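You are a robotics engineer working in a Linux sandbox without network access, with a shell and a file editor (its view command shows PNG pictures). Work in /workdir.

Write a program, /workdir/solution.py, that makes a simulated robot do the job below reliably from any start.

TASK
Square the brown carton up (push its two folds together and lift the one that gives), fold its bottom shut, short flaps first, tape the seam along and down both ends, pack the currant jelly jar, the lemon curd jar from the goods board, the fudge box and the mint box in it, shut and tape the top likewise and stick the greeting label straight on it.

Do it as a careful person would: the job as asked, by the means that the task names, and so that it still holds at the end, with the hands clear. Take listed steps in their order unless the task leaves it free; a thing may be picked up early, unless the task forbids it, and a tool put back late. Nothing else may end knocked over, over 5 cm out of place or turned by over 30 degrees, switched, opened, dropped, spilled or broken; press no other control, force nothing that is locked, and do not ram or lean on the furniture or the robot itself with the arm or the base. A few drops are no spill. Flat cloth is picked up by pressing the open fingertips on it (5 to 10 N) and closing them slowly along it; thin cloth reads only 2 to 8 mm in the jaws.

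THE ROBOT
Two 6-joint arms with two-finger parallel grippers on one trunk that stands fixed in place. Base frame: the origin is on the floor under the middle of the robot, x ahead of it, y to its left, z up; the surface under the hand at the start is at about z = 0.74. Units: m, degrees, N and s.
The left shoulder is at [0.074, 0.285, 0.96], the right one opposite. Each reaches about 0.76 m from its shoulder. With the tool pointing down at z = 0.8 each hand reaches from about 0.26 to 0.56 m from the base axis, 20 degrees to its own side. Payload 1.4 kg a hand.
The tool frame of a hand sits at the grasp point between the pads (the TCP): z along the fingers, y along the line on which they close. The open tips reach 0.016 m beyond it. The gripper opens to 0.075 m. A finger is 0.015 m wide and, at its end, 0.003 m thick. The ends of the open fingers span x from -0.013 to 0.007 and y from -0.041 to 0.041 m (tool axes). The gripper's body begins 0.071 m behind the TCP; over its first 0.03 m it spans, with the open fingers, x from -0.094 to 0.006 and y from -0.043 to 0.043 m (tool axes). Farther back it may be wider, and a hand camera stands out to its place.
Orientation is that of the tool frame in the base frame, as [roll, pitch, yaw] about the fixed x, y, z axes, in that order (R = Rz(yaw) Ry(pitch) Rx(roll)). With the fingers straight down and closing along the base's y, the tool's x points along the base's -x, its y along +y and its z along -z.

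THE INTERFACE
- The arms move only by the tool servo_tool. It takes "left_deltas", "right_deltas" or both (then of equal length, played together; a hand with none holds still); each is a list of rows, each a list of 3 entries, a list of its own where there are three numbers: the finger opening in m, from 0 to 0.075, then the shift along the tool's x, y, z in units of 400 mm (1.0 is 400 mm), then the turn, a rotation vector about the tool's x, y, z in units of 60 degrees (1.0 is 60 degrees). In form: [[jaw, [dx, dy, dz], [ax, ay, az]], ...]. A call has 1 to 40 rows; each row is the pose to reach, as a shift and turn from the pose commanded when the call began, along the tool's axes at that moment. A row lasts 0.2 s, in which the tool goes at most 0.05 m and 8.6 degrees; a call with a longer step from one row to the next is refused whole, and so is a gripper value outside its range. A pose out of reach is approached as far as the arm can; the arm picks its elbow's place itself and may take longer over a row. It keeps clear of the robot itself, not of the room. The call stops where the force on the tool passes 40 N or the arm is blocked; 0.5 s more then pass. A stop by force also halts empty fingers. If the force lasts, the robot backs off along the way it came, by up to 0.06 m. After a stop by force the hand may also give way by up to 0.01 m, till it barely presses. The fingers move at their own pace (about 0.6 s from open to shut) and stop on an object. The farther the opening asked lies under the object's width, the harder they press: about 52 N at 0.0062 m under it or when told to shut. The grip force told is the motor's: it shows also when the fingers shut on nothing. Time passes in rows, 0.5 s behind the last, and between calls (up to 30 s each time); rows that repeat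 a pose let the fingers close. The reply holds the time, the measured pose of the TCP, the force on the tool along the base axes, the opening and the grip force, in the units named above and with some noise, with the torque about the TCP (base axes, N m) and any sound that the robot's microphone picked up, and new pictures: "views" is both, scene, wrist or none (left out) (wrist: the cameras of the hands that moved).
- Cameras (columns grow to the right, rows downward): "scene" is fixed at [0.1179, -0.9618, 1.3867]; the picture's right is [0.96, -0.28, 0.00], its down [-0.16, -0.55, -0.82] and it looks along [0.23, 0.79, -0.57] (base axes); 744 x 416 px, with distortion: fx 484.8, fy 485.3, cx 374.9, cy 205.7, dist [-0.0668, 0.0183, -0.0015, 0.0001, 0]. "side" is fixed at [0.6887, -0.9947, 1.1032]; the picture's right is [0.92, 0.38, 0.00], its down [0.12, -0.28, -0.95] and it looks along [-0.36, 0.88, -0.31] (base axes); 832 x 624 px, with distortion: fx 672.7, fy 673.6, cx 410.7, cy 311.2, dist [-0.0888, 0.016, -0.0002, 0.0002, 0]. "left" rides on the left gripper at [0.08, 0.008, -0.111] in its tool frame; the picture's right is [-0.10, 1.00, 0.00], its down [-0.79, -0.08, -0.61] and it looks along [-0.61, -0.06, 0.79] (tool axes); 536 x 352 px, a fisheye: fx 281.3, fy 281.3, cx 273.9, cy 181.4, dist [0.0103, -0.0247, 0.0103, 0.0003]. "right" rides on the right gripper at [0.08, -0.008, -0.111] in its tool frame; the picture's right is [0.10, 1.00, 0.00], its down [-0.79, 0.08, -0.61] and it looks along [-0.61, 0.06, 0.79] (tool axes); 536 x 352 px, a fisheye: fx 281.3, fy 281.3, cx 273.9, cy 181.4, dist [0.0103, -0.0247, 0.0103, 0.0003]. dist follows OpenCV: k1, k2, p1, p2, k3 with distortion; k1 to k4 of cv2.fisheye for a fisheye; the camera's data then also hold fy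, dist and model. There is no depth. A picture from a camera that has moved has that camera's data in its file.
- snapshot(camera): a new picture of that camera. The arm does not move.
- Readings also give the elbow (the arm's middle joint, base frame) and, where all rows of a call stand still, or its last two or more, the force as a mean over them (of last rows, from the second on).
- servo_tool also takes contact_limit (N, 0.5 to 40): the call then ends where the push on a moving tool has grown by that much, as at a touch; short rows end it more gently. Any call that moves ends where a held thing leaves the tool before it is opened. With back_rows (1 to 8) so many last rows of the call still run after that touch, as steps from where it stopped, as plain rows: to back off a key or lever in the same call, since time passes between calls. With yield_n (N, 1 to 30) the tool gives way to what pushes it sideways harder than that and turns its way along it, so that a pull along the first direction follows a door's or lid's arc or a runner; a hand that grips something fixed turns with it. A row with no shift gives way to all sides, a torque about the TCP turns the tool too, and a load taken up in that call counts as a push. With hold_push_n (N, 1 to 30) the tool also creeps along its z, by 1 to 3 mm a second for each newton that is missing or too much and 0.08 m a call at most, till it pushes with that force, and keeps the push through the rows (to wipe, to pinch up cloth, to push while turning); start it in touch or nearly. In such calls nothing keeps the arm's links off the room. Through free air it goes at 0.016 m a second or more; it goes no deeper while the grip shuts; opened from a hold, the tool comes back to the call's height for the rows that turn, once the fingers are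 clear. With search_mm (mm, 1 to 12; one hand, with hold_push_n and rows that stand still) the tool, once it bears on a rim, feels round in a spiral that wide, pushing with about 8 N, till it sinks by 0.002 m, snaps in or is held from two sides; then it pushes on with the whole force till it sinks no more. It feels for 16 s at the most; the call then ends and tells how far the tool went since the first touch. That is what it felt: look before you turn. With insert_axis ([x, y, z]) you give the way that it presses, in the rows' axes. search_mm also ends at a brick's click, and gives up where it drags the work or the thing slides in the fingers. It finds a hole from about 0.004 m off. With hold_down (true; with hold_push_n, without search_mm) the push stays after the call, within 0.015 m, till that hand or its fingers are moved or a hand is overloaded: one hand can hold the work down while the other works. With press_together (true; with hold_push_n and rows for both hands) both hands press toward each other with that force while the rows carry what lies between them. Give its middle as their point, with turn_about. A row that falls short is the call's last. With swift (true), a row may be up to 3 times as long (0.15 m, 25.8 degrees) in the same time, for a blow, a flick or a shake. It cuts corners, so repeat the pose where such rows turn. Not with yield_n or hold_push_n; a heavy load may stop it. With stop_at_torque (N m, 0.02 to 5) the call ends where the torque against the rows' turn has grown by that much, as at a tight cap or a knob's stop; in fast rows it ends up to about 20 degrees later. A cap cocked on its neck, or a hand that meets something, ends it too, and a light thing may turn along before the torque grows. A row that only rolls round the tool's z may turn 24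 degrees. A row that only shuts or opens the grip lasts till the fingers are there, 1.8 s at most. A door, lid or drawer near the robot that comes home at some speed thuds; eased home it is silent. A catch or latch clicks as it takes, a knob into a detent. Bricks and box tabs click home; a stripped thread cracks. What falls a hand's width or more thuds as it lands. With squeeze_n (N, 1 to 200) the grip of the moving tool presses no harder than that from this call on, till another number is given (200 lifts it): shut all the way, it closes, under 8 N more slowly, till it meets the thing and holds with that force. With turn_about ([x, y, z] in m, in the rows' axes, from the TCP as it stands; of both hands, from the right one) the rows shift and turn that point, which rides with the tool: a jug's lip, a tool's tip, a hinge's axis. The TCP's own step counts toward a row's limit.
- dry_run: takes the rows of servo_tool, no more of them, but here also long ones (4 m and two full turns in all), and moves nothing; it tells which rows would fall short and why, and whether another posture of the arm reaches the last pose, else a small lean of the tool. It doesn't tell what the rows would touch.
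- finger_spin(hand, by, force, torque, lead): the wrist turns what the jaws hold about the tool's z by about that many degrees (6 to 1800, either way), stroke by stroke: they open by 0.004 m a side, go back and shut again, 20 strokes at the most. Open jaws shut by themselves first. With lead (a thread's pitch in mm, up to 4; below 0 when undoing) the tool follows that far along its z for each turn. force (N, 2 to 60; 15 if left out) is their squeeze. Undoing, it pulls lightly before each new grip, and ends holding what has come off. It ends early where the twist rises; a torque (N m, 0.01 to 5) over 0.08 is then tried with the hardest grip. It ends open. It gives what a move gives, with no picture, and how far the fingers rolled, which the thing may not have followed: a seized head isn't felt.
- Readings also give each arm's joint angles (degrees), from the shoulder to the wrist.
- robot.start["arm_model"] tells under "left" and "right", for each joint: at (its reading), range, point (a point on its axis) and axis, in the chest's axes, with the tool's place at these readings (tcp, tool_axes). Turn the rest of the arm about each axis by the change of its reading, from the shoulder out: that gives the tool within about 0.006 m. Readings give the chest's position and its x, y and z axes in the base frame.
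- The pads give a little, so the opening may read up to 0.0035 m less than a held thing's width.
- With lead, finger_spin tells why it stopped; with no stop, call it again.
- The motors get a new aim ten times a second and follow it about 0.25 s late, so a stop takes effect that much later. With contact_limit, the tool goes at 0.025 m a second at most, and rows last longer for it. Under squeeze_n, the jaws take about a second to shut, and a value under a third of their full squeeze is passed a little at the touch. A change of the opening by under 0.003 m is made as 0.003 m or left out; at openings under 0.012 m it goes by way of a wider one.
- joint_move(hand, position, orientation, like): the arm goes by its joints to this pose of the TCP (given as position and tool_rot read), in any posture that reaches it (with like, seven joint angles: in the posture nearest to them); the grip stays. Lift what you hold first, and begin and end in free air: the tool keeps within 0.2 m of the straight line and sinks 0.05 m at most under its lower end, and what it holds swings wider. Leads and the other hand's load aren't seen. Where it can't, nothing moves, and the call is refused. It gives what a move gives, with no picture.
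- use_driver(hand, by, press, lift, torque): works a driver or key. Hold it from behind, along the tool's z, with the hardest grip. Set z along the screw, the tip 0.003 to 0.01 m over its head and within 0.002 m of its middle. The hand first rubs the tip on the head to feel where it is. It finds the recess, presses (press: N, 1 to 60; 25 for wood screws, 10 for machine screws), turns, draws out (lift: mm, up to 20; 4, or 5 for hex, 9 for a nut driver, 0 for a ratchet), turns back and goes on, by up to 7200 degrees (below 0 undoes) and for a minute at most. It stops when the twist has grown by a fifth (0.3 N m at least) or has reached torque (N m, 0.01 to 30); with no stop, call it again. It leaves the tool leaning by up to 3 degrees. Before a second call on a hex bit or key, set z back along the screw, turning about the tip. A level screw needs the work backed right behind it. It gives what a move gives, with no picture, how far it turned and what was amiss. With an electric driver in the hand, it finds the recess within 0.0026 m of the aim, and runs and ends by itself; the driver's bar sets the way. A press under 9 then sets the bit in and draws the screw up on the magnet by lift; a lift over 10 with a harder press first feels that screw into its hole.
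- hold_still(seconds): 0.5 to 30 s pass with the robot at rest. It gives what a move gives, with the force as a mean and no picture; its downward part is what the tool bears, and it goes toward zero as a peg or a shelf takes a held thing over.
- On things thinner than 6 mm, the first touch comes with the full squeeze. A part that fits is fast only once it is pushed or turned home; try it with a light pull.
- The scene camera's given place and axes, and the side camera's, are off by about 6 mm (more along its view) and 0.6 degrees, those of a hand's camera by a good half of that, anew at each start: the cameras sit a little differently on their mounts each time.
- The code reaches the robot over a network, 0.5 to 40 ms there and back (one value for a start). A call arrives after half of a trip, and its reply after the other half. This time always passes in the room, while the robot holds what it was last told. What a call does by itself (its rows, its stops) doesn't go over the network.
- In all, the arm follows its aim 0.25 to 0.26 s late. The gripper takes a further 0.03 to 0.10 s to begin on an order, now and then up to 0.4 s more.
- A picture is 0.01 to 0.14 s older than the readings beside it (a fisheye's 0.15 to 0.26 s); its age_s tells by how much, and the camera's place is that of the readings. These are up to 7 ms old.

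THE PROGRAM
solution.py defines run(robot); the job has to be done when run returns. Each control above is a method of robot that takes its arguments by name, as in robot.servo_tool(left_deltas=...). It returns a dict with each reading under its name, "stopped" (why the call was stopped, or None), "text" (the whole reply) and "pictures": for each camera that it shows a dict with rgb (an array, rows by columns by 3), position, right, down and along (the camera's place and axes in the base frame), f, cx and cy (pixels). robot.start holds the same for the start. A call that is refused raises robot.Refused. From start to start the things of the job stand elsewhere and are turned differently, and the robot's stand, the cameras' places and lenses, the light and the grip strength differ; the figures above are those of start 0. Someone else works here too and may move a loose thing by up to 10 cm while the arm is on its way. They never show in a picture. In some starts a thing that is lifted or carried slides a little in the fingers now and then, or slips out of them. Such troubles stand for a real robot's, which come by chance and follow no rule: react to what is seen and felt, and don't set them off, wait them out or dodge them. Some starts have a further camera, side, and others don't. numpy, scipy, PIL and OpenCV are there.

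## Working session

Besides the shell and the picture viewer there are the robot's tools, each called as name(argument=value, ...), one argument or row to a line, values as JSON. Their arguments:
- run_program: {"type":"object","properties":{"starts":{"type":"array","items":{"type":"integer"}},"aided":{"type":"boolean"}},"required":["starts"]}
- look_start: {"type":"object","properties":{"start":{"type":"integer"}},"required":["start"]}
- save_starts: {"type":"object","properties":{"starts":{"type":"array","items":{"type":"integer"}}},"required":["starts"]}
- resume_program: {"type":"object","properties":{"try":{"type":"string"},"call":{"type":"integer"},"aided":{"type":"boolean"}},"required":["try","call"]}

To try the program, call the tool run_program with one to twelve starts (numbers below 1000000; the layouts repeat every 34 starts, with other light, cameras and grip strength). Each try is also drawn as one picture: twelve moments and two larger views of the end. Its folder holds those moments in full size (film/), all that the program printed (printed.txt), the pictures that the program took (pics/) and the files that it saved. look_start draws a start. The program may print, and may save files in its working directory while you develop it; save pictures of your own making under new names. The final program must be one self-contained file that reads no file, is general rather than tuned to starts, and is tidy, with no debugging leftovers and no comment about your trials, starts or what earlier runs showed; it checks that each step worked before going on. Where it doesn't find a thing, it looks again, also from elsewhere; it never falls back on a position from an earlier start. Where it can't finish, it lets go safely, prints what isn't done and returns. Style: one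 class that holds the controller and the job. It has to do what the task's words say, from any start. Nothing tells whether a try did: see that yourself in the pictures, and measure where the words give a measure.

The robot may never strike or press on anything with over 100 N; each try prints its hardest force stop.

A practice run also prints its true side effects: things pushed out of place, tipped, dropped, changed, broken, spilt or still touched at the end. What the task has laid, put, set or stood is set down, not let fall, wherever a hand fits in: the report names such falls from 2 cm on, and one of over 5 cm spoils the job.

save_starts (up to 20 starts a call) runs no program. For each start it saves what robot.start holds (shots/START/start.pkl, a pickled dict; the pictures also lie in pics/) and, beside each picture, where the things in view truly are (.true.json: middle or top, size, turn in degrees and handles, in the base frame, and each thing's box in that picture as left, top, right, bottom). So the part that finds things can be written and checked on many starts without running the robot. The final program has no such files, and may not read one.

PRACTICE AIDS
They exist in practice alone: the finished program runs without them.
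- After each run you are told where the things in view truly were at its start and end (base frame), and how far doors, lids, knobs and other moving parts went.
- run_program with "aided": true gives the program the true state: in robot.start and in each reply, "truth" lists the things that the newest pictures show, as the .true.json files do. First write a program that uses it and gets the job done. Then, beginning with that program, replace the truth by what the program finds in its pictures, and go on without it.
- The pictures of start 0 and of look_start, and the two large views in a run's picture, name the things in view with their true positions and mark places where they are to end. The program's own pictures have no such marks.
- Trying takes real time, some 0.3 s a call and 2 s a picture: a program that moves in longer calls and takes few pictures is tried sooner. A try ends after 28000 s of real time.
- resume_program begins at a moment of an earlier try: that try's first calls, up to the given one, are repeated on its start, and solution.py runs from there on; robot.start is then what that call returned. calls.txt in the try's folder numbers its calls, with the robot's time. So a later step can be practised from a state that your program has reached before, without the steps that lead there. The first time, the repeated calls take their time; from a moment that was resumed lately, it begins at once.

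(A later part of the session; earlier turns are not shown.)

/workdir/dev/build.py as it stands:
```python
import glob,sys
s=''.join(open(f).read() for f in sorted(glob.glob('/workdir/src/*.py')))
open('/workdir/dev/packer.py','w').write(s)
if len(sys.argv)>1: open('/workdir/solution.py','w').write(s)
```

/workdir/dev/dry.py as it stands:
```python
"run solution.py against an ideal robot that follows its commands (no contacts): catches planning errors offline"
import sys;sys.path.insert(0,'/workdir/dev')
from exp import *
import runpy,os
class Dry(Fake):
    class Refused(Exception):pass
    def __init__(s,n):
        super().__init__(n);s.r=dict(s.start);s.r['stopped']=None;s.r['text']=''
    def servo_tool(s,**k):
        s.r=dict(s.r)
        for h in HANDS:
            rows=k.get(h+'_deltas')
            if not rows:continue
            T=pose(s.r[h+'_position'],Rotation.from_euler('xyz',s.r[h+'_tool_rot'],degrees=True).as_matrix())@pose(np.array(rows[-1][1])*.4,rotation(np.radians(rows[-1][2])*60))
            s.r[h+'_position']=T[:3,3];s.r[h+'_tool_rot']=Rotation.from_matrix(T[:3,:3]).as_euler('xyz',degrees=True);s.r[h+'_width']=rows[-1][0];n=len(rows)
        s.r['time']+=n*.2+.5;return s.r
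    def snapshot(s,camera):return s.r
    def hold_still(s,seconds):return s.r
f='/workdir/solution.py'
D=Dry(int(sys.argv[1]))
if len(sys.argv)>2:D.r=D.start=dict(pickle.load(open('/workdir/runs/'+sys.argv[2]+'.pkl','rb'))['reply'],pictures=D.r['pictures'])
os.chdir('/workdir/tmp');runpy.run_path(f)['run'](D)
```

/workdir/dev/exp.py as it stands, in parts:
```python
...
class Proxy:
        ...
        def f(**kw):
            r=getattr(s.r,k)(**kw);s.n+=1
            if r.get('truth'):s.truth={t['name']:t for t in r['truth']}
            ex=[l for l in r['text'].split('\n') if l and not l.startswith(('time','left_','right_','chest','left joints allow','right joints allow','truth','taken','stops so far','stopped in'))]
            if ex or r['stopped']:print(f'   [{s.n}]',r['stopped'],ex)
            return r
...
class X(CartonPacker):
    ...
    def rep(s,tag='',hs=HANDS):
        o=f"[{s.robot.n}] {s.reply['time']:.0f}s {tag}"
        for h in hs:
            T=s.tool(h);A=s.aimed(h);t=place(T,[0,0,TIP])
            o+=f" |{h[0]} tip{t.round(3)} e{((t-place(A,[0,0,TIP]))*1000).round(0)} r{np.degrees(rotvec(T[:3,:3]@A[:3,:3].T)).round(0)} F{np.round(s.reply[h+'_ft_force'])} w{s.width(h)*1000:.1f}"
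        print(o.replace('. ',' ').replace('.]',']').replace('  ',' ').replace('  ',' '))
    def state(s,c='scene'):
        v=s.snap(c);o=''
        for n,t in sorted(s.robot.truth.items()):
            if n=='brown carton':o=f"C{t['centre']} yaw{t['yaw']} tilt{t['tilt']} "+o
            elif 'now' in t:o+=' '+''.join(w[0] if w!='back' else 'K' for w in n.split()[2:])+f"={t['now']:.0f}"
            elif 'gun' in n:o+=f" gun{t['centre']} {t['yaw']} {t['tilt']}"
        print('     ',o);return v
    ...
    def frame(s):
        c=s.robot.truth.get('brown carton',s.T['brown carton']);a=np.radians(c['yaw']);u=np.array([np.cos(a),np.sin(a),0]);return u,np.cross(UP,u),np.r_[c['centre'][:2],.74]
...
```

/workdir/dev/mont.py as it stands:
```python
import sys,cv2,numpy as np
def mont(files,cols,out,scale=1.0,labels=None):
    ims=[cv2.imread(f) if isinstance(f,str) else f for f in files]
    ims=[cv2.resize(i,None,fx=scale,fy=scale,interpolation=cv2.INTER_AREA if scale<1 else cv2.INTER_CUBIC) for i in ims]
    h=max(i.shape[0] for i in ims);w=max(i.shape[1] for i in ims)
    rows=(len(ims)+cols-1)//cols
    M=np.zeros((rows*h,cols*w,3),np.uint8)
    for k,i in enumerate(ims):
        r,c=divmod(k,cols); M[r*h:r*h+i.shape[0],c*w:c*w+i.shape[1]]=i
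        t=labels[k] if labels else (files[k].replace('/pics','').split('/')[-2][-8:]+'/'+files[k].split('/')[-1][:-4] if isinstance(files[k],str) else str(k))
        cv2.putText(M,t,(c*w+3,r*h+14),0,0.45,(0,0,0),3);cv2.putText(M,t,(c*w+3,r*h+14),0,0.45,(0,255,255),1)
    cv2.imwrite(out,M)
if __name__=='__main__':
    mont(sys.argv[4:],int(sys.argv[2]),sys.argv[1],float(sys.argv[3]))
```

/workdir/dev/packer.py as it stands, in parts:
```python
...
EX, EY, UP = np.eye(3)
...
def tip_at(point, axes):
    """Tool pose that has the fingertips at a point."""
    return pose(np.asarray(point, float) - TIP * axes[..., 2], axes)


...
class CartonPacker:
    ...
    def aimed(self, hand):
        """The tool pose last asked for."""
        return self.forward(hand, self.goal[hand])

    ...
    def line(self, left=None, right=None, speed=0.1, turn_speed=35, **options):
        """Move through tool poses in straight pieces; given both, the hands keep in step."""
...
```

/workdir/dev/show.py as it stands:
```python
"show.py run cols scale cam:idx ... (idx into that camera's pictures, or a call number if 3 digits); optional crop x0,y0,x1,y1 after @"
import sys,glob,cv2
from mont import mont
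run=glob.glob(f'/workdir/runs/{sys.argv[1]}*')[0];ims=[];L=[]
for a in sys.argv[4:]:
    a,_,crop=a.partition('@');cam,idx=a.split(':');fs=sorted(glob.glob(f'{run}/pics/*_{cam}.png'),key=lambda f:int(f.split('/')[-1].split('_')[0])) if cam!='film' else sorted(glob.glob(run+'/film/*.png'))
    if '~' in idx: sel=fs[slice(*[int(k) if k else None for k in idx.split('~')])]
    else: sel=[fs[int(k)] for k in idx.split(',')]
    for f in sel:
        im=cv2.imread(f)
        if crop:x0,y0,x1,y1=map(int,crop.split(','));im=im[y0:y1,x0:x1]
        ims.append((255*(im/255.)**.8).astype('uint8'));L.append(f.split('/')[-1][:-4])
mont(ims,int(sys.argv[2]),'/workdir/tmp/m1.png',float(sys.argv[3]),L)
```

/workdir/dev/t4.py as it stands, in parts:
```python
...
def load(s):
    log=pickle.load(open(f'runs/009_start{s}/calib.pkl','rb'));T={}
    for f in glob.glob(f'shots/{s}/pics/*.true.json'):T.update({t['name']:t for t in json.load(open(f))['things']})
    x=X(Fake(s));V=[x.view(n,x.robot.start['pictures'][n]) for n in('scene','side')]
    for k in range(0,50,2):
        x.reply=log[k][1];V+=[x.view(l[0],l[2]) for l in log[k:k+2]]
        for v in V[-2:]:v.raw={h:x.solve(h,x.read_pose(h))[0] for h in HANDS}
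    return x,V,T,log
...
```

```bash
cd /workdir; cat src/20_move.py src/30_cam.py; cat dev/exp.py; cat dev/e_square.py
```

```text
    # ------------------------------------------------------------------ motion

    def command(self, hand, q):
        """The pose to send so that the soft arm comes to rest at the true joint angles q."""
        q = (q - self.offset[hand] - self.give(hand, q) + self.trim[hand] + JOINT_LAG * self.sense[hand]
             + self.burden(hand, q) / JOINT_STIFFNESS)
        q = np.clip(q, JOINT_RANGE[:, 0] + 0.01, JOINT_RANGE[:, 1] - 0.01)
        return inverse(self.stand[hand]) @ self.forward(hand, q)

    def play(self, paths, hold=0, push=None, **options):
        """Run joint paths of equal length, a row for each entry; False if the robot stopped short.

        push gives for each hand the force (N) that it is to exert by the end, or a list of forces along the way.
        """
        rows = {}
        for hand, path in paths.items():
            rows[hand], last = [], self.goal[hand]
            forces = np.vstack([self.push[hand], (push or {}).get(hand, self.push[hand])])
            for k, q in enumerate(list(path) + [path[-1]] * hold):
                at = (len(forces) - 1) * (k + 1) / len(path)
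                self.push[hand] = np.array([np.interp(at, np.arange(len(forces)), part) for part in forces.T])
                self.sense[hand] = np.clip(self.sense[hand] + (q - last) / JOINT_LAG, -1, 1)
                rows[hand].append(self.command(hand, q))
                last = q
        if not self.send(rows, **options):
            return False
        for hand, path in paths.items():
            self.goal[hand] = path[-1]
        return True

    def send(self, rows, **options):
        rows = self.thinned(rows)
        count = len(next(iter(rows.values())))
        size = -(-count // -(-count // 40))
        for first in range(0, count, size):
            deltas = {}
            for hand, poses in rows.items():
                local = inverse(self.sent[hand]) @ np.array(poses[first:first + size])
                deltas[hand + "_deltas"] = [
                    [float(self.jaw[hand]), (t[:3, 3] / 0.4).tolist(), (np.degrees(rotvec(t[:3, :3])) / 60).tolist()]
                    for t in local]
            self.reply = self.robot.servo_tool(**deltas, **options)
            if self.reply["stopped"] or "out of reach" in self.reply["text"]:
                self.resync(HANDS if self.reply["stopped"] else rows)
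                return False
            for hand in rows:
                self.sent[hand] = rows[hand][first:first + size][-1]
        return True

    def thinned(self, rows):
        """The same rows with more put in wherever a step is longer than the robot takes."""
        out = {hand: [] for hand in rows}
        last = {hand: self.sent[hand] for hand in rows}
        for step in zip(*rows.values()):
            step = dict(zip(rows, step))
            count = max(self.row_count(last[hand], step[hand], 0.245, 42) for hand in rows)
            for hand in rows:
                out[hand] += [blend(last[hand], step[hand], (i + 1) / count) for i in range(count)]
            last = step
        return out

    @staticmethod
    def row_count(a, b, speed, turn_speed):
        shift = np.linalg.norm(b[:3, 3] - a[:3, 3]) / speed
        turn = np.degrees(np.linalg.norm(rotvec(b[:3, :3] @ a[:3, :3].T))) / turn_speed
        return max(1, int(np.ceil(max(shift, turn) / 0.2 - 1e-6)))

    def resync(self, hands):
        """After a stop the robot's aim is about where the arm stands."""
        for hand in hands:
            self.push[hand] = np.zeros(3)
            self.sent[hand], self.goal[hand] = self.read_pose(hand), self.joints(hand)
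            self.trim[hand], self.sense[hand] = np.zeros(6), np.zeros(6)

    def line(self, left=None, right=None, speed=0.1, turn_speed=35, **options):
        """Move through tool poses in straight pieces; given both, the hands keep in step."""
        stops = {h: np.reshape(p, (-1, 4, 4)) for h, p in zip(HANDS, (left, right)) if p is not None}
        paths, last = {h: [] for h in stops}, {h: self.aimed(h) for h in stops}
        for step in zip(*stops.values()):
            step = dict(zip(stops, step))
            count = max(self.row_count(last[h], step[h], speed, turn_speed) for h in stops)
            for h in stops:
                q, margin = self.solve(h, np.array([blend(last[h], step[h], (i + 1) / count) for i in range(count)]))
                if margin.min() < -6:
                    raise Unfinished(f"a place is out of the {h} arm's reach")
                paths[h] += list(q)
            last = step
        return self.play(paths, **options)

    def sweep(self, corners, speed=0.22, **options):
        """Move one or both arms through joint-space corners."""
        paths = {}
        for hand, points in corners.items():
            q = np.vstack([np.linspace(a, b, 30)[1:] for a, b in zip(points, points[1:])])
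            q = np.vstack([points[0], q])
            tools = self.forward(hand, q)
            shift = np.linalg.norm(np.diff(tools[:, :3, 3], axis=0), axis=1) / speed
            turn = np.linalg.norm(rotvec(tools[1:, :3, :3] @ np.swapaxes(tools[:-1, :3, :3], 1, 2)), axis=1) / 0.68
            paths[hand] = (q, np.r_[0, np.cumsum(np.maximum(shift, turn) + 1e-9)])
        count = int(max(clock[-1] for _, clock in paths.values()) / 0.2) + 1
        return self.play({hand: np.array([np.interp(np.linspace(0, clock[-1], count + 1)[1:], clock, q[:, j])
                                          for j in range(6)]).T for hand, (q, clock) in paths.items()}, **options)

    def go(self, hand, tool, jaw=None, speed=0.22, hold=0, **options):
        """Bring a hand to a pose by a way that keeps clear of all obstacles."""
        target, margin = self.solve(hand, tool)
        if margin < -2:
            raise Unfinished(f"a place is out of the {hand} arm's reach")
        widest = self.jaw[hand] if jaw is None else max(jaw, self.jaw[hand])
        corners = self.route(hand, target, jaw=widest, **options)
        self.jaw[hand] = self.jaw[hand] if jaw is None else jaw
        self.trim[hand] = np.zeros(6)
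        if not self.sweep({hand: corners}, speed, hold=hold):
            raise Unfinished(f"the {hand} arm was stopped on its way")

    def settle(self, *hands, within=0.002, tries=2):
        """Shake the joints' friction out of free hands until they stand where they were asked to."""
        for attempt in range(tries):
            off = [h for h in hands if np.linalg.norm(self.miss(h)) > within]
            if not off:
                return
            rows = {}
            for hand in off:
                self.trim[hand] += 0.6 * (self.goal[hand] - self.joints(hand)) * (attempt > 0)
                way = np.where(self.sense[hand] < 0, -1, 1)
                self.sense[hand] = np.zeros(6)
                rows[hand] = [self.command(hand, self.goal[hand] - size * way * JOINT_LAG)
                              for size in (2.3, -2.3, 1.8, -1.5, 1.2, -1.0, 0)]
            self.send(rows)

    def lean(self, rows=4, **push):
        """Let standing hands exert forces."""
        return self.play({hand: [self.goal[hand]] * rows for hand in push}, push=push)

    def miss(self, hand):
        """How far the tool stands from where it was asked to."""
        return self.tool(hand)[:3, 3] - self.aimed(hand)[:3, 3]

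    def grip(self, hand, jaw, rows=4, **options):
        self.jaw[hand] = jaw
        self.play({hand: [self.goal[hand]]}, hold=rows - 1, **options)
        return self.width(hand)

    # ------------------------------------------------------------------ cameras

    def view(self, name, picture):
        """A picture with its lens and its true pose as far as that is known."""
        axes = np.array([picture["right"], picture["down"], picture["along"]]).T
        given = pose(picture["position"], Rotation.from_matrix(axes).as_matrix())
        view = SimpleNamespace(
            name=name, rgb=picture["rgb"], fisheye=picture.get("model") == "fisheye",
            focal=np.array([picture["f"], picture.get("fy", picture["f"])]),
            centre=np.array([picture["cx"], picture["cy"]]), lens=np.array(picture.get("dist", [0] * 5), float),
            read={h: self.joints(h) - self.offset[h] for h in HANDS}, jaw={h: self.width(h) for h in HANDS})
        if name in HANDS:
            self.mount.setdefault(name, inverse(self.read_pose(name)) @ given)
        else:
            self.fixed.setdefault(name, given)
        return self.located(view)

    def located(self, view):
        name = view.name
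        if name in HANDS:
            view.frame = self.forward(name, view.read[name] + self.offset[name]) @ self.mount[name]
        else:
            view.frame = self.fixed[name]
        return view

    def snap(self, name):
        return self.view(name, self.robot.snapshot(camera=name)["pictures"][name])

    @staticmethod
    def project(view, points):
        """Pixels of base-frame points."""
        p = (np.asarray(points, float) - view.frame[:3, 3]) @ view.frame[:3, :3]
        k = view.lens
        if view.fisheye:
            r = np.hypot(p[..., 0], p[..., 1]) + 1e-12
            t = np.minimum(np.arctan2(r, p[..., 2]), 1.5)
            xy = p[..., :2] * (t * np.polyval([k[3], k[2], k[1], k[0], 1], t * t) / r)[..., None]
        else:
            x, y = np.moveaxis(p[..., :2] / np.maximum(p[..., 2:], 1e-3), -1, 0)
            r2 = np.minimum(x * x + y * y, 2)
            gain = np.polyval([k[4], k[1], k[0], 1], r2)
            xy = np.stack([x * gain + 2 * k[2] * x * y + k[3] * (r2 + 2 * x * x),
                           y * gain + k[2] * (r2 + 2 * y * y) + 2 * k[3] * x * y], -1)
        return xy * view.focal + view.centre

    @staticmethod
    def rays(view, pixels):
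        """Base-frame directions of pixels."""
        matrix = np.array([[view.focal[0], 0, view.centre[0]], [0, view.focal[1], view.centre[1]], [0, 0, 1]])
        undistort = cv2.fisheye.undistortPoints if view.fisheye else cv2.undistortPoints
        xy = undistort(np.asarray(pixels, float).reshape(-1, 1, 2), matrix, view.lens).reshape(-1, 2)
        return unit(np.c_[xy, np.ones(len(xy))]) @ view.frame[:3, :3].T

    def on_level(self, view, pixels, z):
        """Where the rays of pixels meet the level z."""
        rays = self.rays(view, pixels)
        return view.frame[:3, 3] + rays * ((z - view.frame[2, 3]) / np.minimum(rays[:, 2], -1e-3))[:, None]

    def unhidden(self, view):
        """Mask of the pixels that show neither the robot's arms nor the lens's dark corners."""
        mask = np.ones(view.rgb.shape[:2], np.uint8)
        for hand in HANDS:
            load, self.load[hand] = self.load[hand], None
            centres, radii = self.arm_balls(hand, view.read[hand] + self.offset[hand], view.jaw[hand])
            self.load[hand] = load
            away = centres - view.frame[:3, 3]
            far = np.linalg.norm(away, axis=1)
            seen = (away @ view.frame[:3, 2] > 0.25 * far) & (far > 0.075)
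            grow = 0.004 if hand == view.name else 0.012
            for (u, v), r in zip(self.project(view, centres[seen]), (1.25 * radii[seen] + grow) / far[seen]):
                cv2.circle(mask, (int(u), int(v)), int(r * view.focal[0]), 0, -1)
        if view.fisheye:
            v, u = np.indices(mask.shape)
            mask[np.hypot(u - view.centre[0], v - view.centre[1]) > 1.03 * view.focal[0]] = 0
        return mask

    def resample(self, view, points, image=None):
        """The picture's values at a grid of base-frame points, and where these are in plain view."""
        if not hasattr(view, "mask"):
            view.mask = self.unhidden(view)
        uv = self.project(view, points).astype(np.float32)
        ahead = (points - view.frame[:3, 3]) @ view.frame[:3, 2] > 0.01
        values = cv2.remap(view.rgb if image is None else image, uv[..., 0], uv[..., 1], cv2.INTER_LINEAR,
                           borderMode=cv2.BORDER_REPLICATE)
        return values, (cv2.remap(view.mask, uv[..., 0], uv[..., 1], cv2.INTER_NEAREST) > 0) & ahead

    @staticmethod
    def grid(frame, x_range, y_range, step):
        """Points of a frame's xy plane; rows run along its x, columns along its y."""
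        x, y = np.meshgrid(np.arange(*x_range, step), np.arange(*y_range, step), indexing="ij")
        return place(frame, np.stack([x, y, 0 * x], -1))

"development harness: logs calls, checkpoints state, prints truth"
import os,sys,pickle,subprocess
exec(open('/workdir/dev/build.py').read().replace('len(sys.argv)>1','False'))
from packer import *
np.set_printoptions(precision=4,suppress=True,linewidth=170)
class Proxy:
    def __init__(s,robot,n=0): s.r=robot;s.start=robot.start;s.Refused=getattr(robot,'Refused',Exception);s.n=n;s.truth={}
    def __getattr__(s,k):
        if k.startswith('__'):raise AttributeError(k)
        def f(**kw):
            r=getattr(s.r,k)(**kw);s.n+=1
            if r.get('truth'):s.truth={t['name']:t for t in r['truth']}
            ex=[l for l in r['text'].split('\n') if l and not l.startswith(('time','left_','right_','chest','left joints allow','right joints allow','truth','taken','stops so far','stopped in'))]
            if ex or r['stopped']:print(f'   [{s.n}]',r['stopped'],ex)
            return r
        return f
class Fake:
    def __init__(s,n): s.start=pickle.load(open(f'/workdir/shots/{n}/start.pkl','rb'))
class X(CartonPacker):
    def __init__(s,robot,ck=None):
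        super().__init__(Proxy(robot))
        if ck:
            d=pickle.load(open('/workdir/runs/'+ck+'.pkl','rb'));s.robot.n=d.pop('n');s.robot.truth=d.pop('truth',{});s.__dict__.update(d)
        else:
            s.robot.truth={t['name']:t for t in robot.start.get('truth',[])}
    def ck(s,name):
        d={k:v for k,v in s.__dict__.items() if k!='robot'};d['n']=s.robot.n;d['truth']=s.robot.truth
        pickle.dump(d,open(name+'.pkl','wb'));print('CK',name,'call',s.robot.n,'t',s.reply['time'])
    def rep(s,tag='',hs=HANDS):
        o=f"[{s.robot.n}] {s.reply['time']:.0f}s {tag}"
        for h in hs:
            T=s.tool(h);A=s.aimed(h);t=place(T,[0,0,TIP])
            o+=f" |{h[0]} tip{t.round(3)} e{((t-place(A,[0,0,TIP]))*1000).round(0)} r{np.degrees(rotvec(T[:3,:3]@A[:3,:3].T)).round(0)} F{np.round(s.reply[h+'_ft_force'])} w{s.width(h)*1000:.1f}"
        print(o.replace('. ',' ').replace('.]',']').replace('  ',' ').replace('  ',' '))
    def state(s,c='scene'):
        v=s.snap(c);o=''
        for n,t in sorted(s.robot.truth.items()):
            if n=='brown carton':o=f"C{t['centre']} yaw{t['yaw']} tilt{t['tilt']} "+o
            elif 'now' in t:o+=' '+''.join(w[0] if w!='back' else 'K' for w in n.split()[2:])+f"={t['now']:.0f}"
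            elif 'gun' in n:o+=f" gun{t['centre']} {t['yaw']} {t['tilt']}"
        print('     ',o);return v
    def cheat(s,n):
        import json,glob
        C=pickle.load(open('/workdir/tmp/cheat.pkl','rb'))[n]
        for h in HANDS:s.offset[h],s.stand[h],s.mount[h]=C[h];s.goal[h]=s.joints(h)
        s.fixed={k:C[k] for k in('scene','side')}
        T={}
        for f in glob.glob(f'/workdir/shots/{n}/pics/*.true.json'):T.update({t['name']:t for t in json.load(open(f))['things']})
        for k,t in T.items():
            if 'jar' in k or 'box' in k or 'board' in k:s.obstacles['goods '+k]=block(pose(t['centre'],spin(2,t['yaw'])),t['size'],.027 if 'jar' in k else 0)
        t=T['greeting label'];s.obstacles['feeder']=block(pose(np.r_[t['centre'][:2],.777],spin(2,t['yaw']))@pose([0,.02,0]),[.12,.15,.08])
        c=s.view('scene',s.robot.start['pictures']['scene'])
        hsv=cv2.cvtColor(c.rgb,cv2.COLOR_RGB2HSV);m=(((hsv[...,0]<6)|(hsv[...,0]>174))&(hsv[...,1]>120)).astype(np.uint8)
        k,l,st,ce=cv2.connectedComponentsWithStats(m);P=[s.on_level(c,ce[i],.795)[0] for i in range(1,k) if st[i,4]>400]
        s.hub=max([p for p in P if p[1]<-.3],key=lambda p:p[0]);s.obstacles['gun']=block(pose(np.r_[s.hub[:2],.77]),[.11,.11,.06],.055)
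        s.T=T;return T
    def best(s,h,pts,ok=lambda R:True,cost=lambda R:0,jaw=0,skip=2,**k):
        "orientation that reaches all tip points with most room"
        g=np.array(np.meshgrid(np.arange(-180,180,15),np.arange(0,100,7.5),np.arange(-180,180,10),indexing='ij')).reshape(3,-1)
        R=attitude(*g);R=R[np.broadcast_to(ok(R),len(R))]
        T=np.stack([tip_at(p,R) for p in pts],1);i,wv=s.choose(h,T,cost(R),jaw=jaw,skip=skip,**k)
        print('best',h,'x',R[i][:,0].round(2),'z',R[i][:,2].round(2),round(wv,4),np.degrees(s.solve(h,T[i,0])[0]).round());return R[i]
    def frame(s):
        c=s.robot.truth.get('brown carton',s.T['brown carton']);a=np.radians(c['yaw']);u=np.array([np.cos(a),np.sin(a),0]);return u,np.cross(UP,u),np.r_[c['centre'][:2],.74]
    def gunframe(s):
        t=s.robot.truth['red tape gun'];return pose(t['centre'],spin(2,t['yaw']))@pose([.0333,.006,0])
    def takegun(s,G,mass=.4):
        s.inhand=inverse(s.tool('right'))@G
        balls=np.array([(0,0,0,.06),(.06,-.035,0,.03),(.11,-.059,.013,.015),(.11,-.059,-.013,.015),(-.12,-.023,0,.02),(-.15,-.023,0,.02),(-.175,-.023,0,.02)])
        balls[:,:3]=place(s.inhand,balls[:,:3]);s.load['right']=SimpleNamespace(mass=mass,centre=place(s.inhand,[-.01,-.015,0]),balls=balls);s.obstacles.pop('gun',0)
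    def roller(s,p,n,m,phi):
        "tool pose with roller centre at p"
        n,m=np.array(n,float),np.array(m,float);c,k=np.cos(np.radians(phi)),np.sin(np.radians(phi))
        return pose(p,np.stack([c*n+k*m,k*n-c*m,np.cross(m,n)],1))@pose([-.11,.059,0])@inverse(s.inhand)
    def torques(s,h):
        q=s.solve(h,s.stand[h]@s.sent[h])[0]-s.solve(h,s.stand[h]@s.read_pose(h))[0];return q*JOINT_STIFFNESS
    def rr(s,tag=''):
        f=lambda T:place(T@s.inhand,[.11,-.059,0]);p=f(s.tool('right'))
        print(f"[{s.robot.n}] {s.reply['time']:.0f}s",tag,'roller',p.round(3),'e',((p-f(s.aimed('right')))*1e3).round(),'r',np.degrees(rotvec(s.tool('right')[:3,:3]@s.aimed('right')[:3,:3].T)).round(),'F',np.round(s.reply['right_ft_force']),'w',s.width('right'))
    def low(s,R,jaw):
        "tool point of the lower finger's inner tip edge"
        return np.array([0,-np.sign(R[2,1])*jaw/2,TIP])
    def at(s,p,R,pt): return pose(p-R@pt,R)
import sys;sys.path.insert(0,'/workdir/dev')
from exp import *
def run(robot):
    b=X(robot);b.cheat(3)
    u,w,C=b.frame();M=np.array([u,w,UP]);W=lambda *p:C+np.array(p)@M
    b.obstacles['c']=block(pose(W(-.02,.005,.08),M.T),[.25,.25,.15])
    up=-.01
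    RL=b.best('left',[W(up,-.128,.008)],lambda R:(R[:,:,2]@w>.5)&(abs(R[:,:,0]@w)<.1)&(R[:,2,2]<-.6),skip=14,enough=.012,other=False)
    del b.obstacles['c']
    sy=np.sign(RL[:,1]@w);pt=np.array([.006 if RL[2,0]<0 else -.005,sy*.003,TIP]);b.bearing['left']=pt
    L=lambda d,z:b.at(W(up,d,z),RL,pt);tip=lambda:((place(b.tool('left'),pt)-C)@M.T*1e3).round(1)
    b.go('right',tip_at(W(.27,-.11,.1),DOWN),0);b.go('left',L(-.145,.025),0);b.line(L(-.14,.009),speed=.03);b.settle('left',within=0,tries=1);print(tip())
    arc=lambda a:W(.105+.15*np.cos(np.radians(a)),-.11,.0015+.15*np.sin(np.radians(a)))
    RR=b.best('right',[arc(a) for a in(2,45,90,115)],lambda R:(R[:,:,2]@u<-.1)&(R[:,:,2]@u>-.45)&(abs(R[:,:,0]@u)<.1),skip=14,enough=.02)
    b.line(L(-.119,.009),speed=.02,hold=1);print(tip());b.state('left')
    b.line(L(-.119,.005),speed=.02,push={'left':-3*UP});b.lean(left=-12*UP);print(tip());b.state('left')
    u,w,C=b.frame();M=np.array([u,w,UP])
    b.go('right',tip_at(arc(2)+.015*u+.02*UP,RR),0);b.line(right=tip_at(arc(2)+.012*u,RR),speed=.04);b.settle('right');b.rep()
    b.line(right=tip_at(arc(2),RR),speed=.02);b.lean(left=-12*UP+7*u,right=-7*u);b.rep();b.ck('touch')
    for a in(10,20,35,55,75,90):
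        c,s=np.cos(np.radians(a)),np.sin(np.radians(a));f=-(7-4*a/90)*(c*u+s*UP)+(min(a/20,1)*3+c)*(c*UP-s*u)
        b.line([b.aimed('left')],[tip_at(arc(a),RR)],speed=.05,push={'right':f,'left':-12*UP-(f@u)*u},hold=1);b.rep(a);b.state('side');b.ck(f'a{a}')
```

resume_program(
  try="025_start3",
  call=25,
  aided=true,
)

```text
start 3: the program ran to its end; ended at 75 s after 16 calls; force stops 0; side effects: visit carton right bottom is still touched; visit carton front bottom is still touched; picture: runs/026_start3/film.png
truly, at the start (base frame, m): brown carton middle [0.469, -0.156, 0.742], turned -86.0 degrees; currant jelly jar middle [0.5, 0.061, 0.784], turned 170.0 degrees; brown carton inside top [0.425, -0.159, 0.818], turned -86.0 degrees; lemon curd jar middle [0.411, 0.077, 0.784], turned 170.0 degrees; fudge box middle [0.516, 0.155, 0.769], turned 170.0 degrees; mint box middle [0.427, 0.17, 0.769], turned 170.0 degrees; greeting label middle [0.71, 0.081, 0.815], turned -79.0 degrees; brown carton left bottom flap middle [0.382, -0.132, 0.748], turned to 0.0 degrees (shut 90.0, open 0.0); brown carton front bottom flap middle [0.38, -0.162, 0.742], turned to 0.0 degrees (shut 90.0, open 0.0); brown carton left wall middle [0.467, -0.126, 0.748], turned to 2.0 degrees (shut 90.0, open 0.0); brown carton back bottom flap middle [0.391, -0.312, 0.751], turned to 0.0 degrees (shut 90.0, open 0.0); brown carton right bottom flap middle [0.397, -0.341, 0.744], turned to -0.0 degrees (shut 90.0, open 0.0); brown carton left top flap middle [0.552, -0.12, 0.748], turned to 0.0 degrees (shut 90.0, open 0.0); goods board middle [0.463, 0.115, 0.744], turned 170.0 degrees; brown carton back wall middle [0.479, -0.305, 0.751], turned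 to 178.0 degrees (shut 90.0, open 0.0); brown carton front top flap middle [0.558, -0.15, 0.742], turned to 0.0 degrees (shut 90.0, open 0.0)
truly, at the end (base frame, m): brown carton middle [0.474, -0.156, 0.742], turned -87.0 degrees; currant jelly jar middle [0.5, 0.061, 0.784], turned 170.0 degrees; brown carton inside top [0.43, -0.159, 0.818], turned -87.0 degrees; lemon curd jar middle [0.411, 0.077, 0.784], turned 170.0 degrees; fudge box middle [0.516, 0.155, 0.769], turned 170.0 degrees; mint box middle [0.427, 0.17, 0.769], turned 170.0 degrees; greeting label middle [0.71, 0.081, 0.815], turned -79.0 degrees; brown carton front bottom flap middle [0.386, -0.161, 0.742], turned to -0.1 degrees (shut 90.0, open 0.0); brown carton right bottom flap middle [0.396, -0.284, 0.816], turned to 2.0 degrees (shut 90.0, open 0.0); brown carton left bottom flap middle [0.385, -0.072, 0.817], turned to 0.2 degrees (shut 90.0, open 0.0); brown carton back bottom flap middle [0.388, -0.197, 0.892], turned to -0.9 degrees (shut 90.0, open 0.0); brown carton right wall middle [0.481, -0.281, 0.816], turned to 76.0 degrees (shut 90.0, open 0.0); brown carton back wall middle [0.476, -0.192, 0.891], turned to 104.0 degrees (shut 90.0, open 0.0); brown carton left wall middle [0.47, -0.068, 0.817], turned to 76.0 degrees (shut 90.0, open 0.0); brown carton right top flap middle [0.566, -0.276, 0.816], turned to -0.0 degrees (shut 90.0, open 0.0); brown carton front top flap middle [0.563, -0.151, 0.742], turned to 0.2 degrees (shut 90.0, open 0.0)
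truly, parts that move: brown carton left bottom flap turns from 90 (shut) to 0 (open) degrees: 0 at the start, 0 to 0.2 on the way, 0.2 at the end; brown carton front bottom flap turns from 90 (shut) to 0 (open) degrees: 0 at the start, -0.6 to 1.8 on the way, -0.1 at the end; brown carton left wall turns from 90 (shut) to 0 (open) degrees: 2 at the start, 2 to 121.1 on the way, 76 at the end; brown carton back bottom flap turns from 90 (shut) to 0 (open) degrees: 0 at the start, -0.9 to 0 on the way, -0.9 at the end; brown carton right bottom flap turns from 90 (shut) to 0 (open) degrees: -0 at the start, -0 to 5.7 on the way, 2 at the end; brown carton left top flap turns from 90 (shut) to 0 (open) degrees: 0 at the start, 0 to 0 on the way, 0 at the end; brown carton back wall turns from 90 (shut) to 0 (open) degrees: 178 at the start, 58.9 to 178 on the way, 104 at the end; brown carton front top flap turns from 90 (shut) to 0 (open) degrees: 0 at the start, 0 to 0.2 on the way, 0.2 at the end
[26] 31s 80 |r tip[ 0.368 -0.297 0.882] e[-3 -4 -4] r[-1 1 -0] F[-2 1 -1] w0.0
      C[0.474, -0.156, 0.742] yaw-87.0 tilt0  Kbf=-1 Kw=101 fbf=-0 ftf=0 lbf=0 lw=79 rbf=4 rtf=-0 rw=79
[28] 33s 55 |r tip[ 0.372 -0.354 0.859] e[-2 -2 -2] r[-1 0 0] F[-2 1 -1] w0.0
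      C[0.474, -0.156, 0.742] yaw-87.0 tilt0  Kbf=-1 Kw=125 fbf=-0 ftf=0 lbf=0 lw=55 rbf=3 rtf=-0 rw=55
      C[0.474, -0.156, 0.742] yaw-87.0 tilt0  Kbf=-1 Kw=125 fbf=-0 ftf=0 lbf=0 lw=55 rbf=3 rtf=-0 rw=55
[32] 47s 105 |r tip[ 0.362 -0.222 0.882] e[-6 6 -1] r[1 1 0] F[ 2 -3 1] w0.0
      C[0.474, -0.156, 0.742] yaw-87.0 tilt0  Kbf=-1 Kw=72 fbf=-0 ftf=0 lbf=0 lw=108 rbf=5 rtf=-0 rw=108
[34] 49s 70 |r tip[ 0.372 -0.32 0.878] e[-0 -2 -1] r[-0 0 0] F[-1 -0 -0] w0.0
      C[0.474, -0.156, 0.742] yaw-87.0 tilt0  Kbf=-1 Kw=110 fbf=-0 ftf=0 lbf=0 lw=70 rbf=2 rtf=-0 rw=70
[36] 52s 118 |r tip[ 0.362 -0.193 0.869] e[-4 3 -2] r[1 1 0] F[ 0 -2 2] w0.0
      C[0.474, -0.156, 0.742] yaw-87.0 tilt0  Kbf=-1 Kw=59 fbf=-1 ftf=0 lbf=0 lw=121 rbf=5 rtf=-0 rw=121
[38] 54s 75 |r tip[ 0.371 -0.307 0.881] e[-1 -2 -1] r[-0 0 -0] F[-1 1 -0] w0.0
      C[0.474, -0.156, 0.742] yaw-87.0 tilt0  Kbf=-1 Kw=104 fbf=-0 ftf=0 lbf=0 lw=76 rbf=2 rtf=-0 rw=76
CK sq call 39 t 54.2
      C[0.474, -0.156, 0.742] yaw-87.0 tilt0  Kbf=-1 Kw=104 fbf=-0 ftf=0 lbf=0 lw=76 rbf=2 rtf=-0 rw=76
```

```bash
cd /workdir; cat > solution.py <<'E'
import sys;sys.path.insert(0,'/workdir/dev')
from exp import *
def run(robot):
    b=X(robot,'026_start3/sq')
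    u,w,C=b.frame();M=np.array([u,w,UP]);W=lambda *p:C+np.array(p)@M;RR=b.aimed('right')[:3,:3]
    arc=lambda a,r=.15:W(.105+r*np.cos(np.radians(a)),-.11,-.002+r*np.sin(np.radians(a)))
    def to(A,T,r=.15):
        a=A[-1];c,s=np.cos(np.radians(a)),np.sin(np.radians(a));f=T*(c*UP-s*u)
        b.line([b.aimed('left')]*len(A),[tip_at(arc(a,r),RR) for a in A],speed=.08,push={'right':f,'left':-12*UP-(f@u)*u},hold=1);b.rep(a,['right']);b.state('side')
    to([60],0);to([45],0);to([30],0);to([18],0)
    b.robot.hold_still(seconds=10);b.state('side')
    to([30,50,70,90,110,130,140],3);to([120,100,90],0);to([75],0);to([60],0);to([45],0);to([30],0)
E
python3 dev/dry.py 3 026_start3/sq | tail -5
```

```text
      C[0.474, -0.156, 0.742] yaw-87.0 tilt0  Kbf=-1 Kw=104 fbf=-0 ftf=0 lbf=0 lw=76 rbf=2 rtf=-0 rw=76
[58] 71s 45 |r tip[ 0.376 -0.376 0.843] e[ 1 -4 -1] r[-1 -0 -0] F[-1 1 -0] w0.0
      C[0.474, -0.156, 0.742] yaw-87.0 tilt0  Kbf=-1 Kw=104 fbf=-0 ftf=0 lbf=0 lw=76 rbf=2 rtf=-0 rw=76
[60] 73s 30 |r tip[ 0.377 -0.401 0.812] e[ 1 -4 -1] r[-1 -0 -0] F[-1 1 -0] w0.0
      C[0.474, -0.156, 0.742] yaw-87.0 tilt0  Kbf=-1 Kw=104 fbf=-0 ftf=0 lbf=0 lw=76 rbf=2 rtf=-0 rw=76
```

resume_program(
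  try="026_start3",
  call=39,
  aided=true,
)

```text
start 3: the program ran to its end; ended at 85 s after 22 calls; force stops 0; side effects: visit carton front bottom is still touched; picture: runs/027_start3/film.png
truly, at the start (base frame, m): brown carton middle [0.469, -0.156, 0.742], turned -86.0 degrees; currant jelly jar middle [0.5, 0.061, 0.784], turned 170.0 degrees; brown carton inside top [0.425, -0.159, 0.818], turned -86.0 degrees; lemon curd jar middle [0.411, 0.077, 0.784], turned 170.0 degrees; fudge box middle [0.516, 0.155, 0.769], turned 170.0 degrees; mint box middle [0.427, 0.17, 0.769], turned 170.0 degrees; greeting label middle [0.71, 0.081, 0.815], turned -79.0 degrees; brown carton left bottom flap middle [0.382, -0.132, 0.748], turned to 0.0 degrees (shut 90.0, open 0.0); brown carton front bottom flap middle [0.38, -0.162, 0.742], turned to 0.0 degrees (shut 90.0, open 0.0); brown carton left wall middle [0.467, -0.126, 0.748], turned to 2.0 degrees (shut 90.0, open 0.0); brown carton back bottom flap middle [0.391, -0.312, 0.751], turned to 0.0 degrees (shut 90.0, open 0.0); brown carton right bottom flap middle [0.397, -0.341, 0.744], turned to -0.0 degrees (shut 90.0, open 0.0); brown carton left top flap middle [0.552, -0.12, 0.748], turned to 0.0 degrees (shut 90.0, open 0.0); goods board middle [0.463, 0.115, 0.744], turned 170.0 degrees; brown carton back wall middle [0.479, -0.305, 0.751], turned to 178.0 degrees (shut 90.0, open 0.0); brown carton front top flap middle [0.558, -0.15, 0.742], turned to 0.0 degrees (shut 90.0, open 0.0)
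truly, at the end (base frame, m): brown carton middle [0.475, -0.156, 0.742], turned -87.0 degrees; currant jelly jar middle [0.5, 0.061, 0.784], turned 170.0 degrees; brown carton inside top [0.43, -0.159, 0.818], turned -87.0 degrees; lemon curd jar middle [0.411, 0.077, 0.784], turned 170.0 degrees; fudge box middle [0.516, 0.155, 0.769], turned 170.0 degrees; mint box middle [0.427, 0.17, 0.769], turned 170.0 degrees; greeting label middle [0.71, 0.081, 0.815], turned -79.0 degrees; brown carton front bottom flap middle [0.386, -0.161, 0.742], turned to -0.1 degrees (shut 90.0, open 0.0); brown carton left bottom flap middle [0.385, -0.068, 0.818], turned to 0.2 degrees (shut 90.0, open 0.0); brown carton right bottom flap middle [0.396, -0.28, 0.817], turned to 1.5 degrees (shut 90.0, open 0.0); brown carton back bottom flap middle [0.387, -0.188, 0.894], turned to -0.9 degrees (shut 90.0, open 0.0); brown carton right wall middle [0.481, -0.276, 0.817], turned to 79.5 degrees (shut 90.0, open 0.0); brown carton left wall middle [0.47, -0.063, 0.818], turned to 79.5 degrees (shut 90.0, open 0.0); brown carton back wall middle [0.476, -0.183, 0.893], turned to 100.5 degrees (shut 90.0, open 0.0); brown carton front top flap middle [0.563, -0.151, 0.743], turned to 1.3 degrees (shut 90.0, open 0.0); brown carton right top flap middle [0.566, -0.272, 0.817], turned to -0.0 degrees (shut 90.0, open 0.0)
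truly, parts that move: brown carton left bottom flap turns from 90 (shut) to 0 (open) degrees: 0 at the start, 0 to 0.2 on the way, 0.2 at the end; brown carton front bottom flap turns from 90 (shut) to 0 (open) degrees: 0 at the start, -5.5 to 0.4 on the way, -0.1 at the end; brown carton left wall turns from 90 (shut) to 0 (open) degrees: 2 at the start, 2 to 135 on the way, 79.5 at the end; brown carton back bottom flap turns from 90 (shut) to 0 (open) degrees: 0 at the start, -0.9 to 0 on the way, -0.9 at the end; brown carton right bottom flap turns from 90 (shut) to 0 (open) degrees: -0 at the start, -0 to 9.8 on the way, 1.5 at the end; brown carton left top flap turns from 90 (shut) to 0 (open) degrees: 0 at the start, 0 to 0 on the way, 0 at the end; brown carton back wall turns from 90 (shut) to 0 (open) degrees: 178 at the start, 45 to 178 on the way, 100.5 at the end; brown carton front top flap turns from 90 (shut) to 0 (open) degrees: 0 at the start, 0 to 2.3 on the way, 1.3 at the end
[40] 56s 60 |r tip[ 0.372 -0.343 0.867] e[-1 -1 -1] r[-0 0 0] F[-2 1 1] w0.0
      C[0.474, -0.156, 0.742] yaw-87.0 tilt0  Kbf=-1 Kw=118 fbf=-0 ftf=0 lbf=0 lw=62 rbf=1 rtf=-0 rw=62
[42] 57s 45 |r tip[ 0.374 -0.373 0.844] e[-1 -0 -0] r[ 0 0 -0] F[-2 2 1] w0.0
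      C[0.474, -0.156, 0.742] yaw-87.0 tilt0  Kbf=-1 Kw=120 fbf=-0 ftf=0 lbf=0 lw=60 rbf=1 rtf=-0 rw=60
[44] 58s 30 |r tip[ 0.375 -0.397 0.813] e[-1 -1 0] r[ 0 0 -0] F[-2 2 1] w0.0
      C[0.474, -0.156, 0.742] yaw-87.0 tilt0  Kbf=-1 Kw=120 fbf=-0 ftf=0 lbf=0 lw=60 rbf=1 rtf=-0 rw=60
[46] 60s 18 |r tip[ 0.377 -0.41 0.785] e[-0 -1 0] r[ 0 0 -0] F[-2 3 0] w0.0
      C[0.474, -0.156, 0.742] yaw-87.0 tilt0  Kbf=-1 Kw=120 fbf=-0 ftf=0 lbf=0 lw=60 rbf=1 rw=60 gun[0.548, -0.52, 0.769] -5.0 0
      C[0.474, -0.156, 0.742] yaw-87.0 tilt0  Kbf=-1 Kw=120 fbf=-0 ftf=0 lbf=0 lw=60 rbf=1 rw=60 gun[0.548, -0.52, 0.769] -5.0 0
[50] 76s 140 |r tip[ 0.362 -0.163 0.844] e[ -1 -11 10] r[-1 0 -2] F[ -8 -12 18] w0.0
      C[0.474, -0.156, 0.744] yaw-87.0 tilt2  Kbf=-1 Kw=45 fbf=-6 ftf=2 lbf=0 lw=135 rbf=10 rtf=-0 rw=135
[52] 79s 90 |r tip[ 0.369 -0.268 0.887] e[-0 -1 -1] r[-0 -0 -0] F[-4 1 -1] w0.0
      C[0.475, -0.156, 0.742] yaw-87.0 tilt0  Kbf=-1 Kw=88 fbf=-0 ftf=1 lbf=0 lw=92 rbf=2 rtf=-0 rw=92
[54] 80s 75 |r tip[ 0.371 -0.306 0.882] e[-1 -1 -1] r[-0 0 -0] F[-2 2 -0] w0.0
      C[0.475, -0.156, 0.742] yaw-87.0 tilt0  Kbf=-1 Kw=100 fbf=-0 ftf=1 lbf=0 lw=80 rbf=2 rtf=-0 rw=80
[56] 82s 60 |r tip[ 0.373 -0.342 0.867] e[-1 -1 -1] r[-0 0 -0] F[-2 2 0] w0.0
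      C[0.475, -0.156, 0.742] yaw-87.0 tilt0  Kbf=-1 Kw=100 fbf=-0 ftf=1 lbf=0 lw=80 rbf=2 rtf=-0 rw=80
[58] 83s 45 |r tip[ 0.374 -0.373 0.844] e[-2 -0 -0] r[-0 0 -0] F[-2 2 0] w0.0
      C[0.475, -0.156, 0.742] yaw-87.0 tilt0  Kbf=-1 Kw=100 fbf=-0 ftf=1 lbf=0 lw=80 rbf=2 rtf=-0 rw=80
[60] 84s 30 |r tip[ 0.375 -0.397 0.813] e[-1 -1 0] r[-0 0 -0] F[-2 2 1] w0.0
      C[0.475, -0.156, 0.742] yaw-87.0 tilt0  Kbf=-1 Kw=100 fbf=-0 ftf=1 lbf=0 lw=80 rbf=2 rtf=-0 rw=80
```

```bash
cd /workdir
python3 - <<'E'
import sys;sys.path.insert(0,'dev')
from exp import *
d=pickle.load(open('runs/026_start3/sq.pkl','rb'))
for k,t in d['truth'].items():
    if 'carton' in k: print(t)
E
tail -3 runs/027_start3/calls.txt | cut -c1-200; cat dev/dry.py; cd dev; python3 show.py 027 2 1 side:-1 scene:-1
```

```text
{'name': 'brown carton', 'centre': [0.474, -0.156, 0.742], 'size': [0.21, 0.101, 0.004], 'yaw': -87.0, 'tilt': 0, 'foot_top_z': [0.74, 0.743]}
{'name': 'brown carton inside', 'top': [0.43, -0.158, 0.818], 'size': [0.198, 0.138], 'yaw': -87.0}
{'name': 'brown carton front bottom flap', 'centre': [0.386, -0.161, 0.742], 'handles': [[0.354, -0.128, 0.742]], 'moves': 'turns', 'axis': [-0.05, 1.0, 0.0], 'pivot': [0.424, -0.159, 0.742], 'now': -0.1, 'shut_open': [90.0, 0.0]}
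{'name': 'brown carton right bottom flap', 'centre': [0.396, -0.284, 0.816], 'handles': [[0.366, -0.279, 0.793]], 'moves': 'turns', 'axis': [-0.01, 0.24, -0.97], 'pivot': [0.434, -0.283, 0.816], 'now': 2.0, 'shut_open': [90.0, 0.0]}
{'name': 'brown carton left bottom flap', 'centre': [0.385, -0.072, 0.817], 'handles': [[0.355, -0.079, 0.84]], 'moves': 'turns', 'axis': [0.01, -0.24, 0.97], 'pivot': [0.423, -0.07, 0.817], 'now': 0.2, 'shut_open': [90.0, 0.0]}
{'name': 'brown carton back bottom flap', 'centre': [0.387, -0.197, 0.892], 'handles': [[0.36, -0.232, 0.892]], 'moves': 'turns', 'axis': [0.05, -1.0, 0.0], 'pivot': [0.426, -0.194, 0.891], 'now': -0.9, 'shut_open': [90.0, 0.0]}
{'name': 'brown carton right wall', 'centre': [0.481, -0.281, 0.816], 'moves': 'turns', 'axis': [-1.0, -0.05, 0.0], 'pivot': [0.48, -0.261, 0.743], 'now': 76.1, 'shut_open': [90.0, 0.0]}
{'name': 'brown carton back wall', 'centre': [0.476, -0.192, 0.891], 'moves': 'turns', 'axis': [-1.0, -0.05, 0.0], 'pivot': [0.482, -0.297, 0.889], 'now': 103.9, 'shut_open': [90.0, 0.0]}
{'name': 'brown carton left wall', 'centre': [0.469, -0.067, 0.817], 'moves': 'turns', 'axis': [-1.0, -0.05, 0.0], 'pivot': [0.47, -0.087, 0.889], 'now': 76.1, 'shut_open': [90.0, 0.0]}
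{'name': 'brown carton right top flap', 'centre': [0.566, -0.276, 0.816], 'handles': [[0.596, -0.274, 0.816]], 'moves': 'turns', 'axis': [0.01, -0.24, 0.97], 'pivot': [0.528, -0.278, 0.816], 'now': -0.0, 'shut_open': [90.0, 0.0]}
{'name': 'brown carton front top flap', 'centre': [0.563, -0.151, 0.742], 'handles': [[0.593, -0.15, 0.742]], 'moves': 'turns', 'axis': [0.05, -1.0, 0.0], 'pivot': [0.525, -0.153, 0.742], 'now': 0.2, 'shut_open': [90.0, 0.0]}
59 83.1 s snapshot
60 84.5 s servo_tool
61 84.5 s snapshot
"run solution.py against an ideal robot that follows its commands (no contacts): catches planning errors offline"
import sys;sys.path.insert(0,'/workdir/dev')
from exp import *
import runpy,os
class Dry(Fake):
    class Refused(Exception):pass
    def __init__(s,n):
        super().__init__(n);s.r=dict(s.start);s.r['stopped']=None;s.r['text']=''
    def servo_tool(s,**k):
        s.r=dict(s.r)
        for h in HANDS:
            rows=k.get(h+'_deltas')
            if not rows:continue
            T=pose(s.r[h+'_position'],Rotation.from_euler('xyz',s.r[h+'_tool_rot'],degrees=True).as_matrix())@pose(np.array(rows[-1][1])*.4,rotation(np.radians(rows[-1][2])*60))
            s.r[h+'_position']=T[:3,3];s.r[h+'_tool_rot']=Rotation.from_matrix(T[:3,:3]).as_euler('xyz',degrees=True);s.r[h+'_width']=rows[-1][0];n=len(rows)
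        s.r['time']+=n*.2+.5;return s.r
    def snapshot(s,camera):return s.r
    def hold_still(s,seconds):return s.r
f='/workdir/solution.py'
D=Dry(int(sys.argv[1]))
if len(sys.argv)>2:D.r=D.start=dict(pickle.load(open('/workdir/runs/'+sys.argv[2]+'.pkl','rb'))['reply'],pictures=D.r['pictures'])
os.chdir('/workdir/tmp');runpy.run_path(f)['run'](D)Traceback (most recent call last):
  File "/workdir/dev/show.py", line 8, in <module>
    else: sel=[fs[int(k)] for k in idx.split(',')]
               ~~^^^^^^^^
IndexError: list index out of range
```

View /workdir/tmp/m1.png

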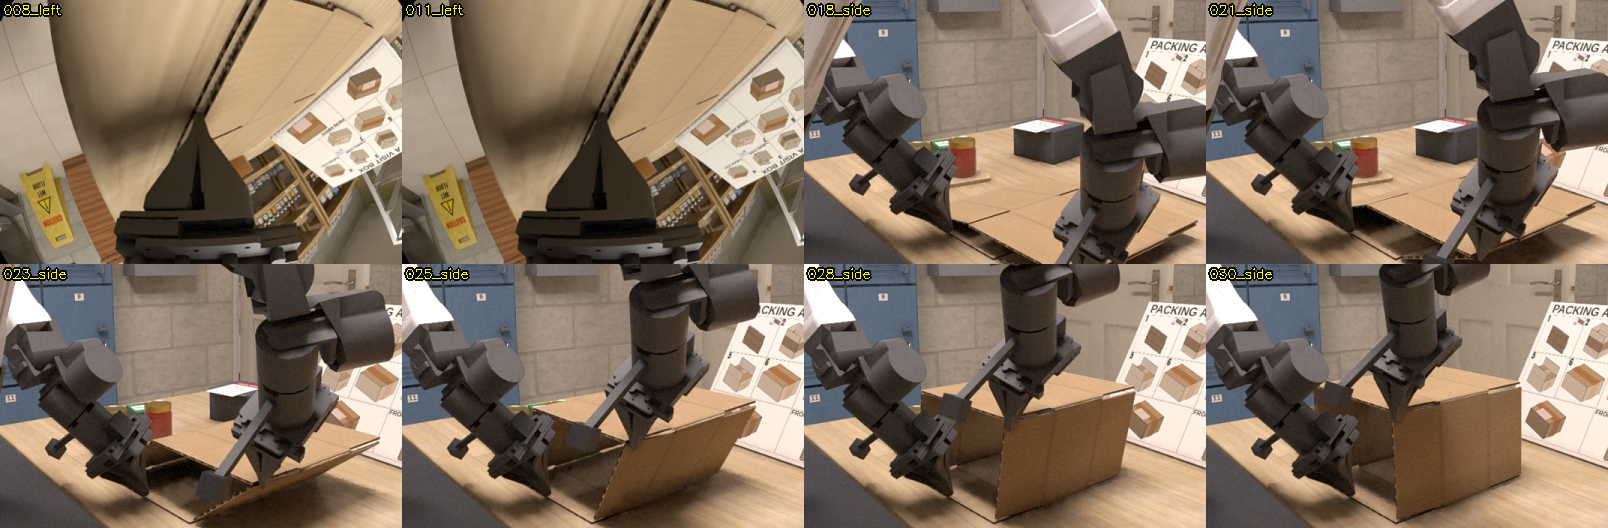

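```bash
cd /workdir; cat dev/tab2.py; python3 dev/tab2.py; ls -t tmp | head -3
```

```text
import sys;sys.path.insert(0,'/workdir/dev')
from exp import *
import json,glob
from mont import mont
ims=[]
for s in range(34):
    T={}
    for f in glob.glob(f'shots/{s}/pics/*.true.json'):T.update({t['name']:t for t in json.load(open(f))['things']})
    x=X(Fake(s));P=x.grid(pose([0,0,.745],spin(2,180)),(-.9,-.1),(-.4,.8),.0045)
    v=x.view('scene',x.robot.start['pictures']['scene']);im,ok=x.resample(v,P);im=(im*(.4+.6*ok[...,None])).astype(np.uint8)[...,::-1].copy()
    for y in(.3,-.3):
        for r in(.49,.62):cv2.circle(im,(int((.4-y)/.0045),int((.9-.06)/.0045)),int(r/.0045),(255,0,0) if y>0 else(0,0,255))
    ims.append(im)
mont(ims,7,'tmp/m1.png',1)
m1.png
sq.pkl
a90.pkl
```

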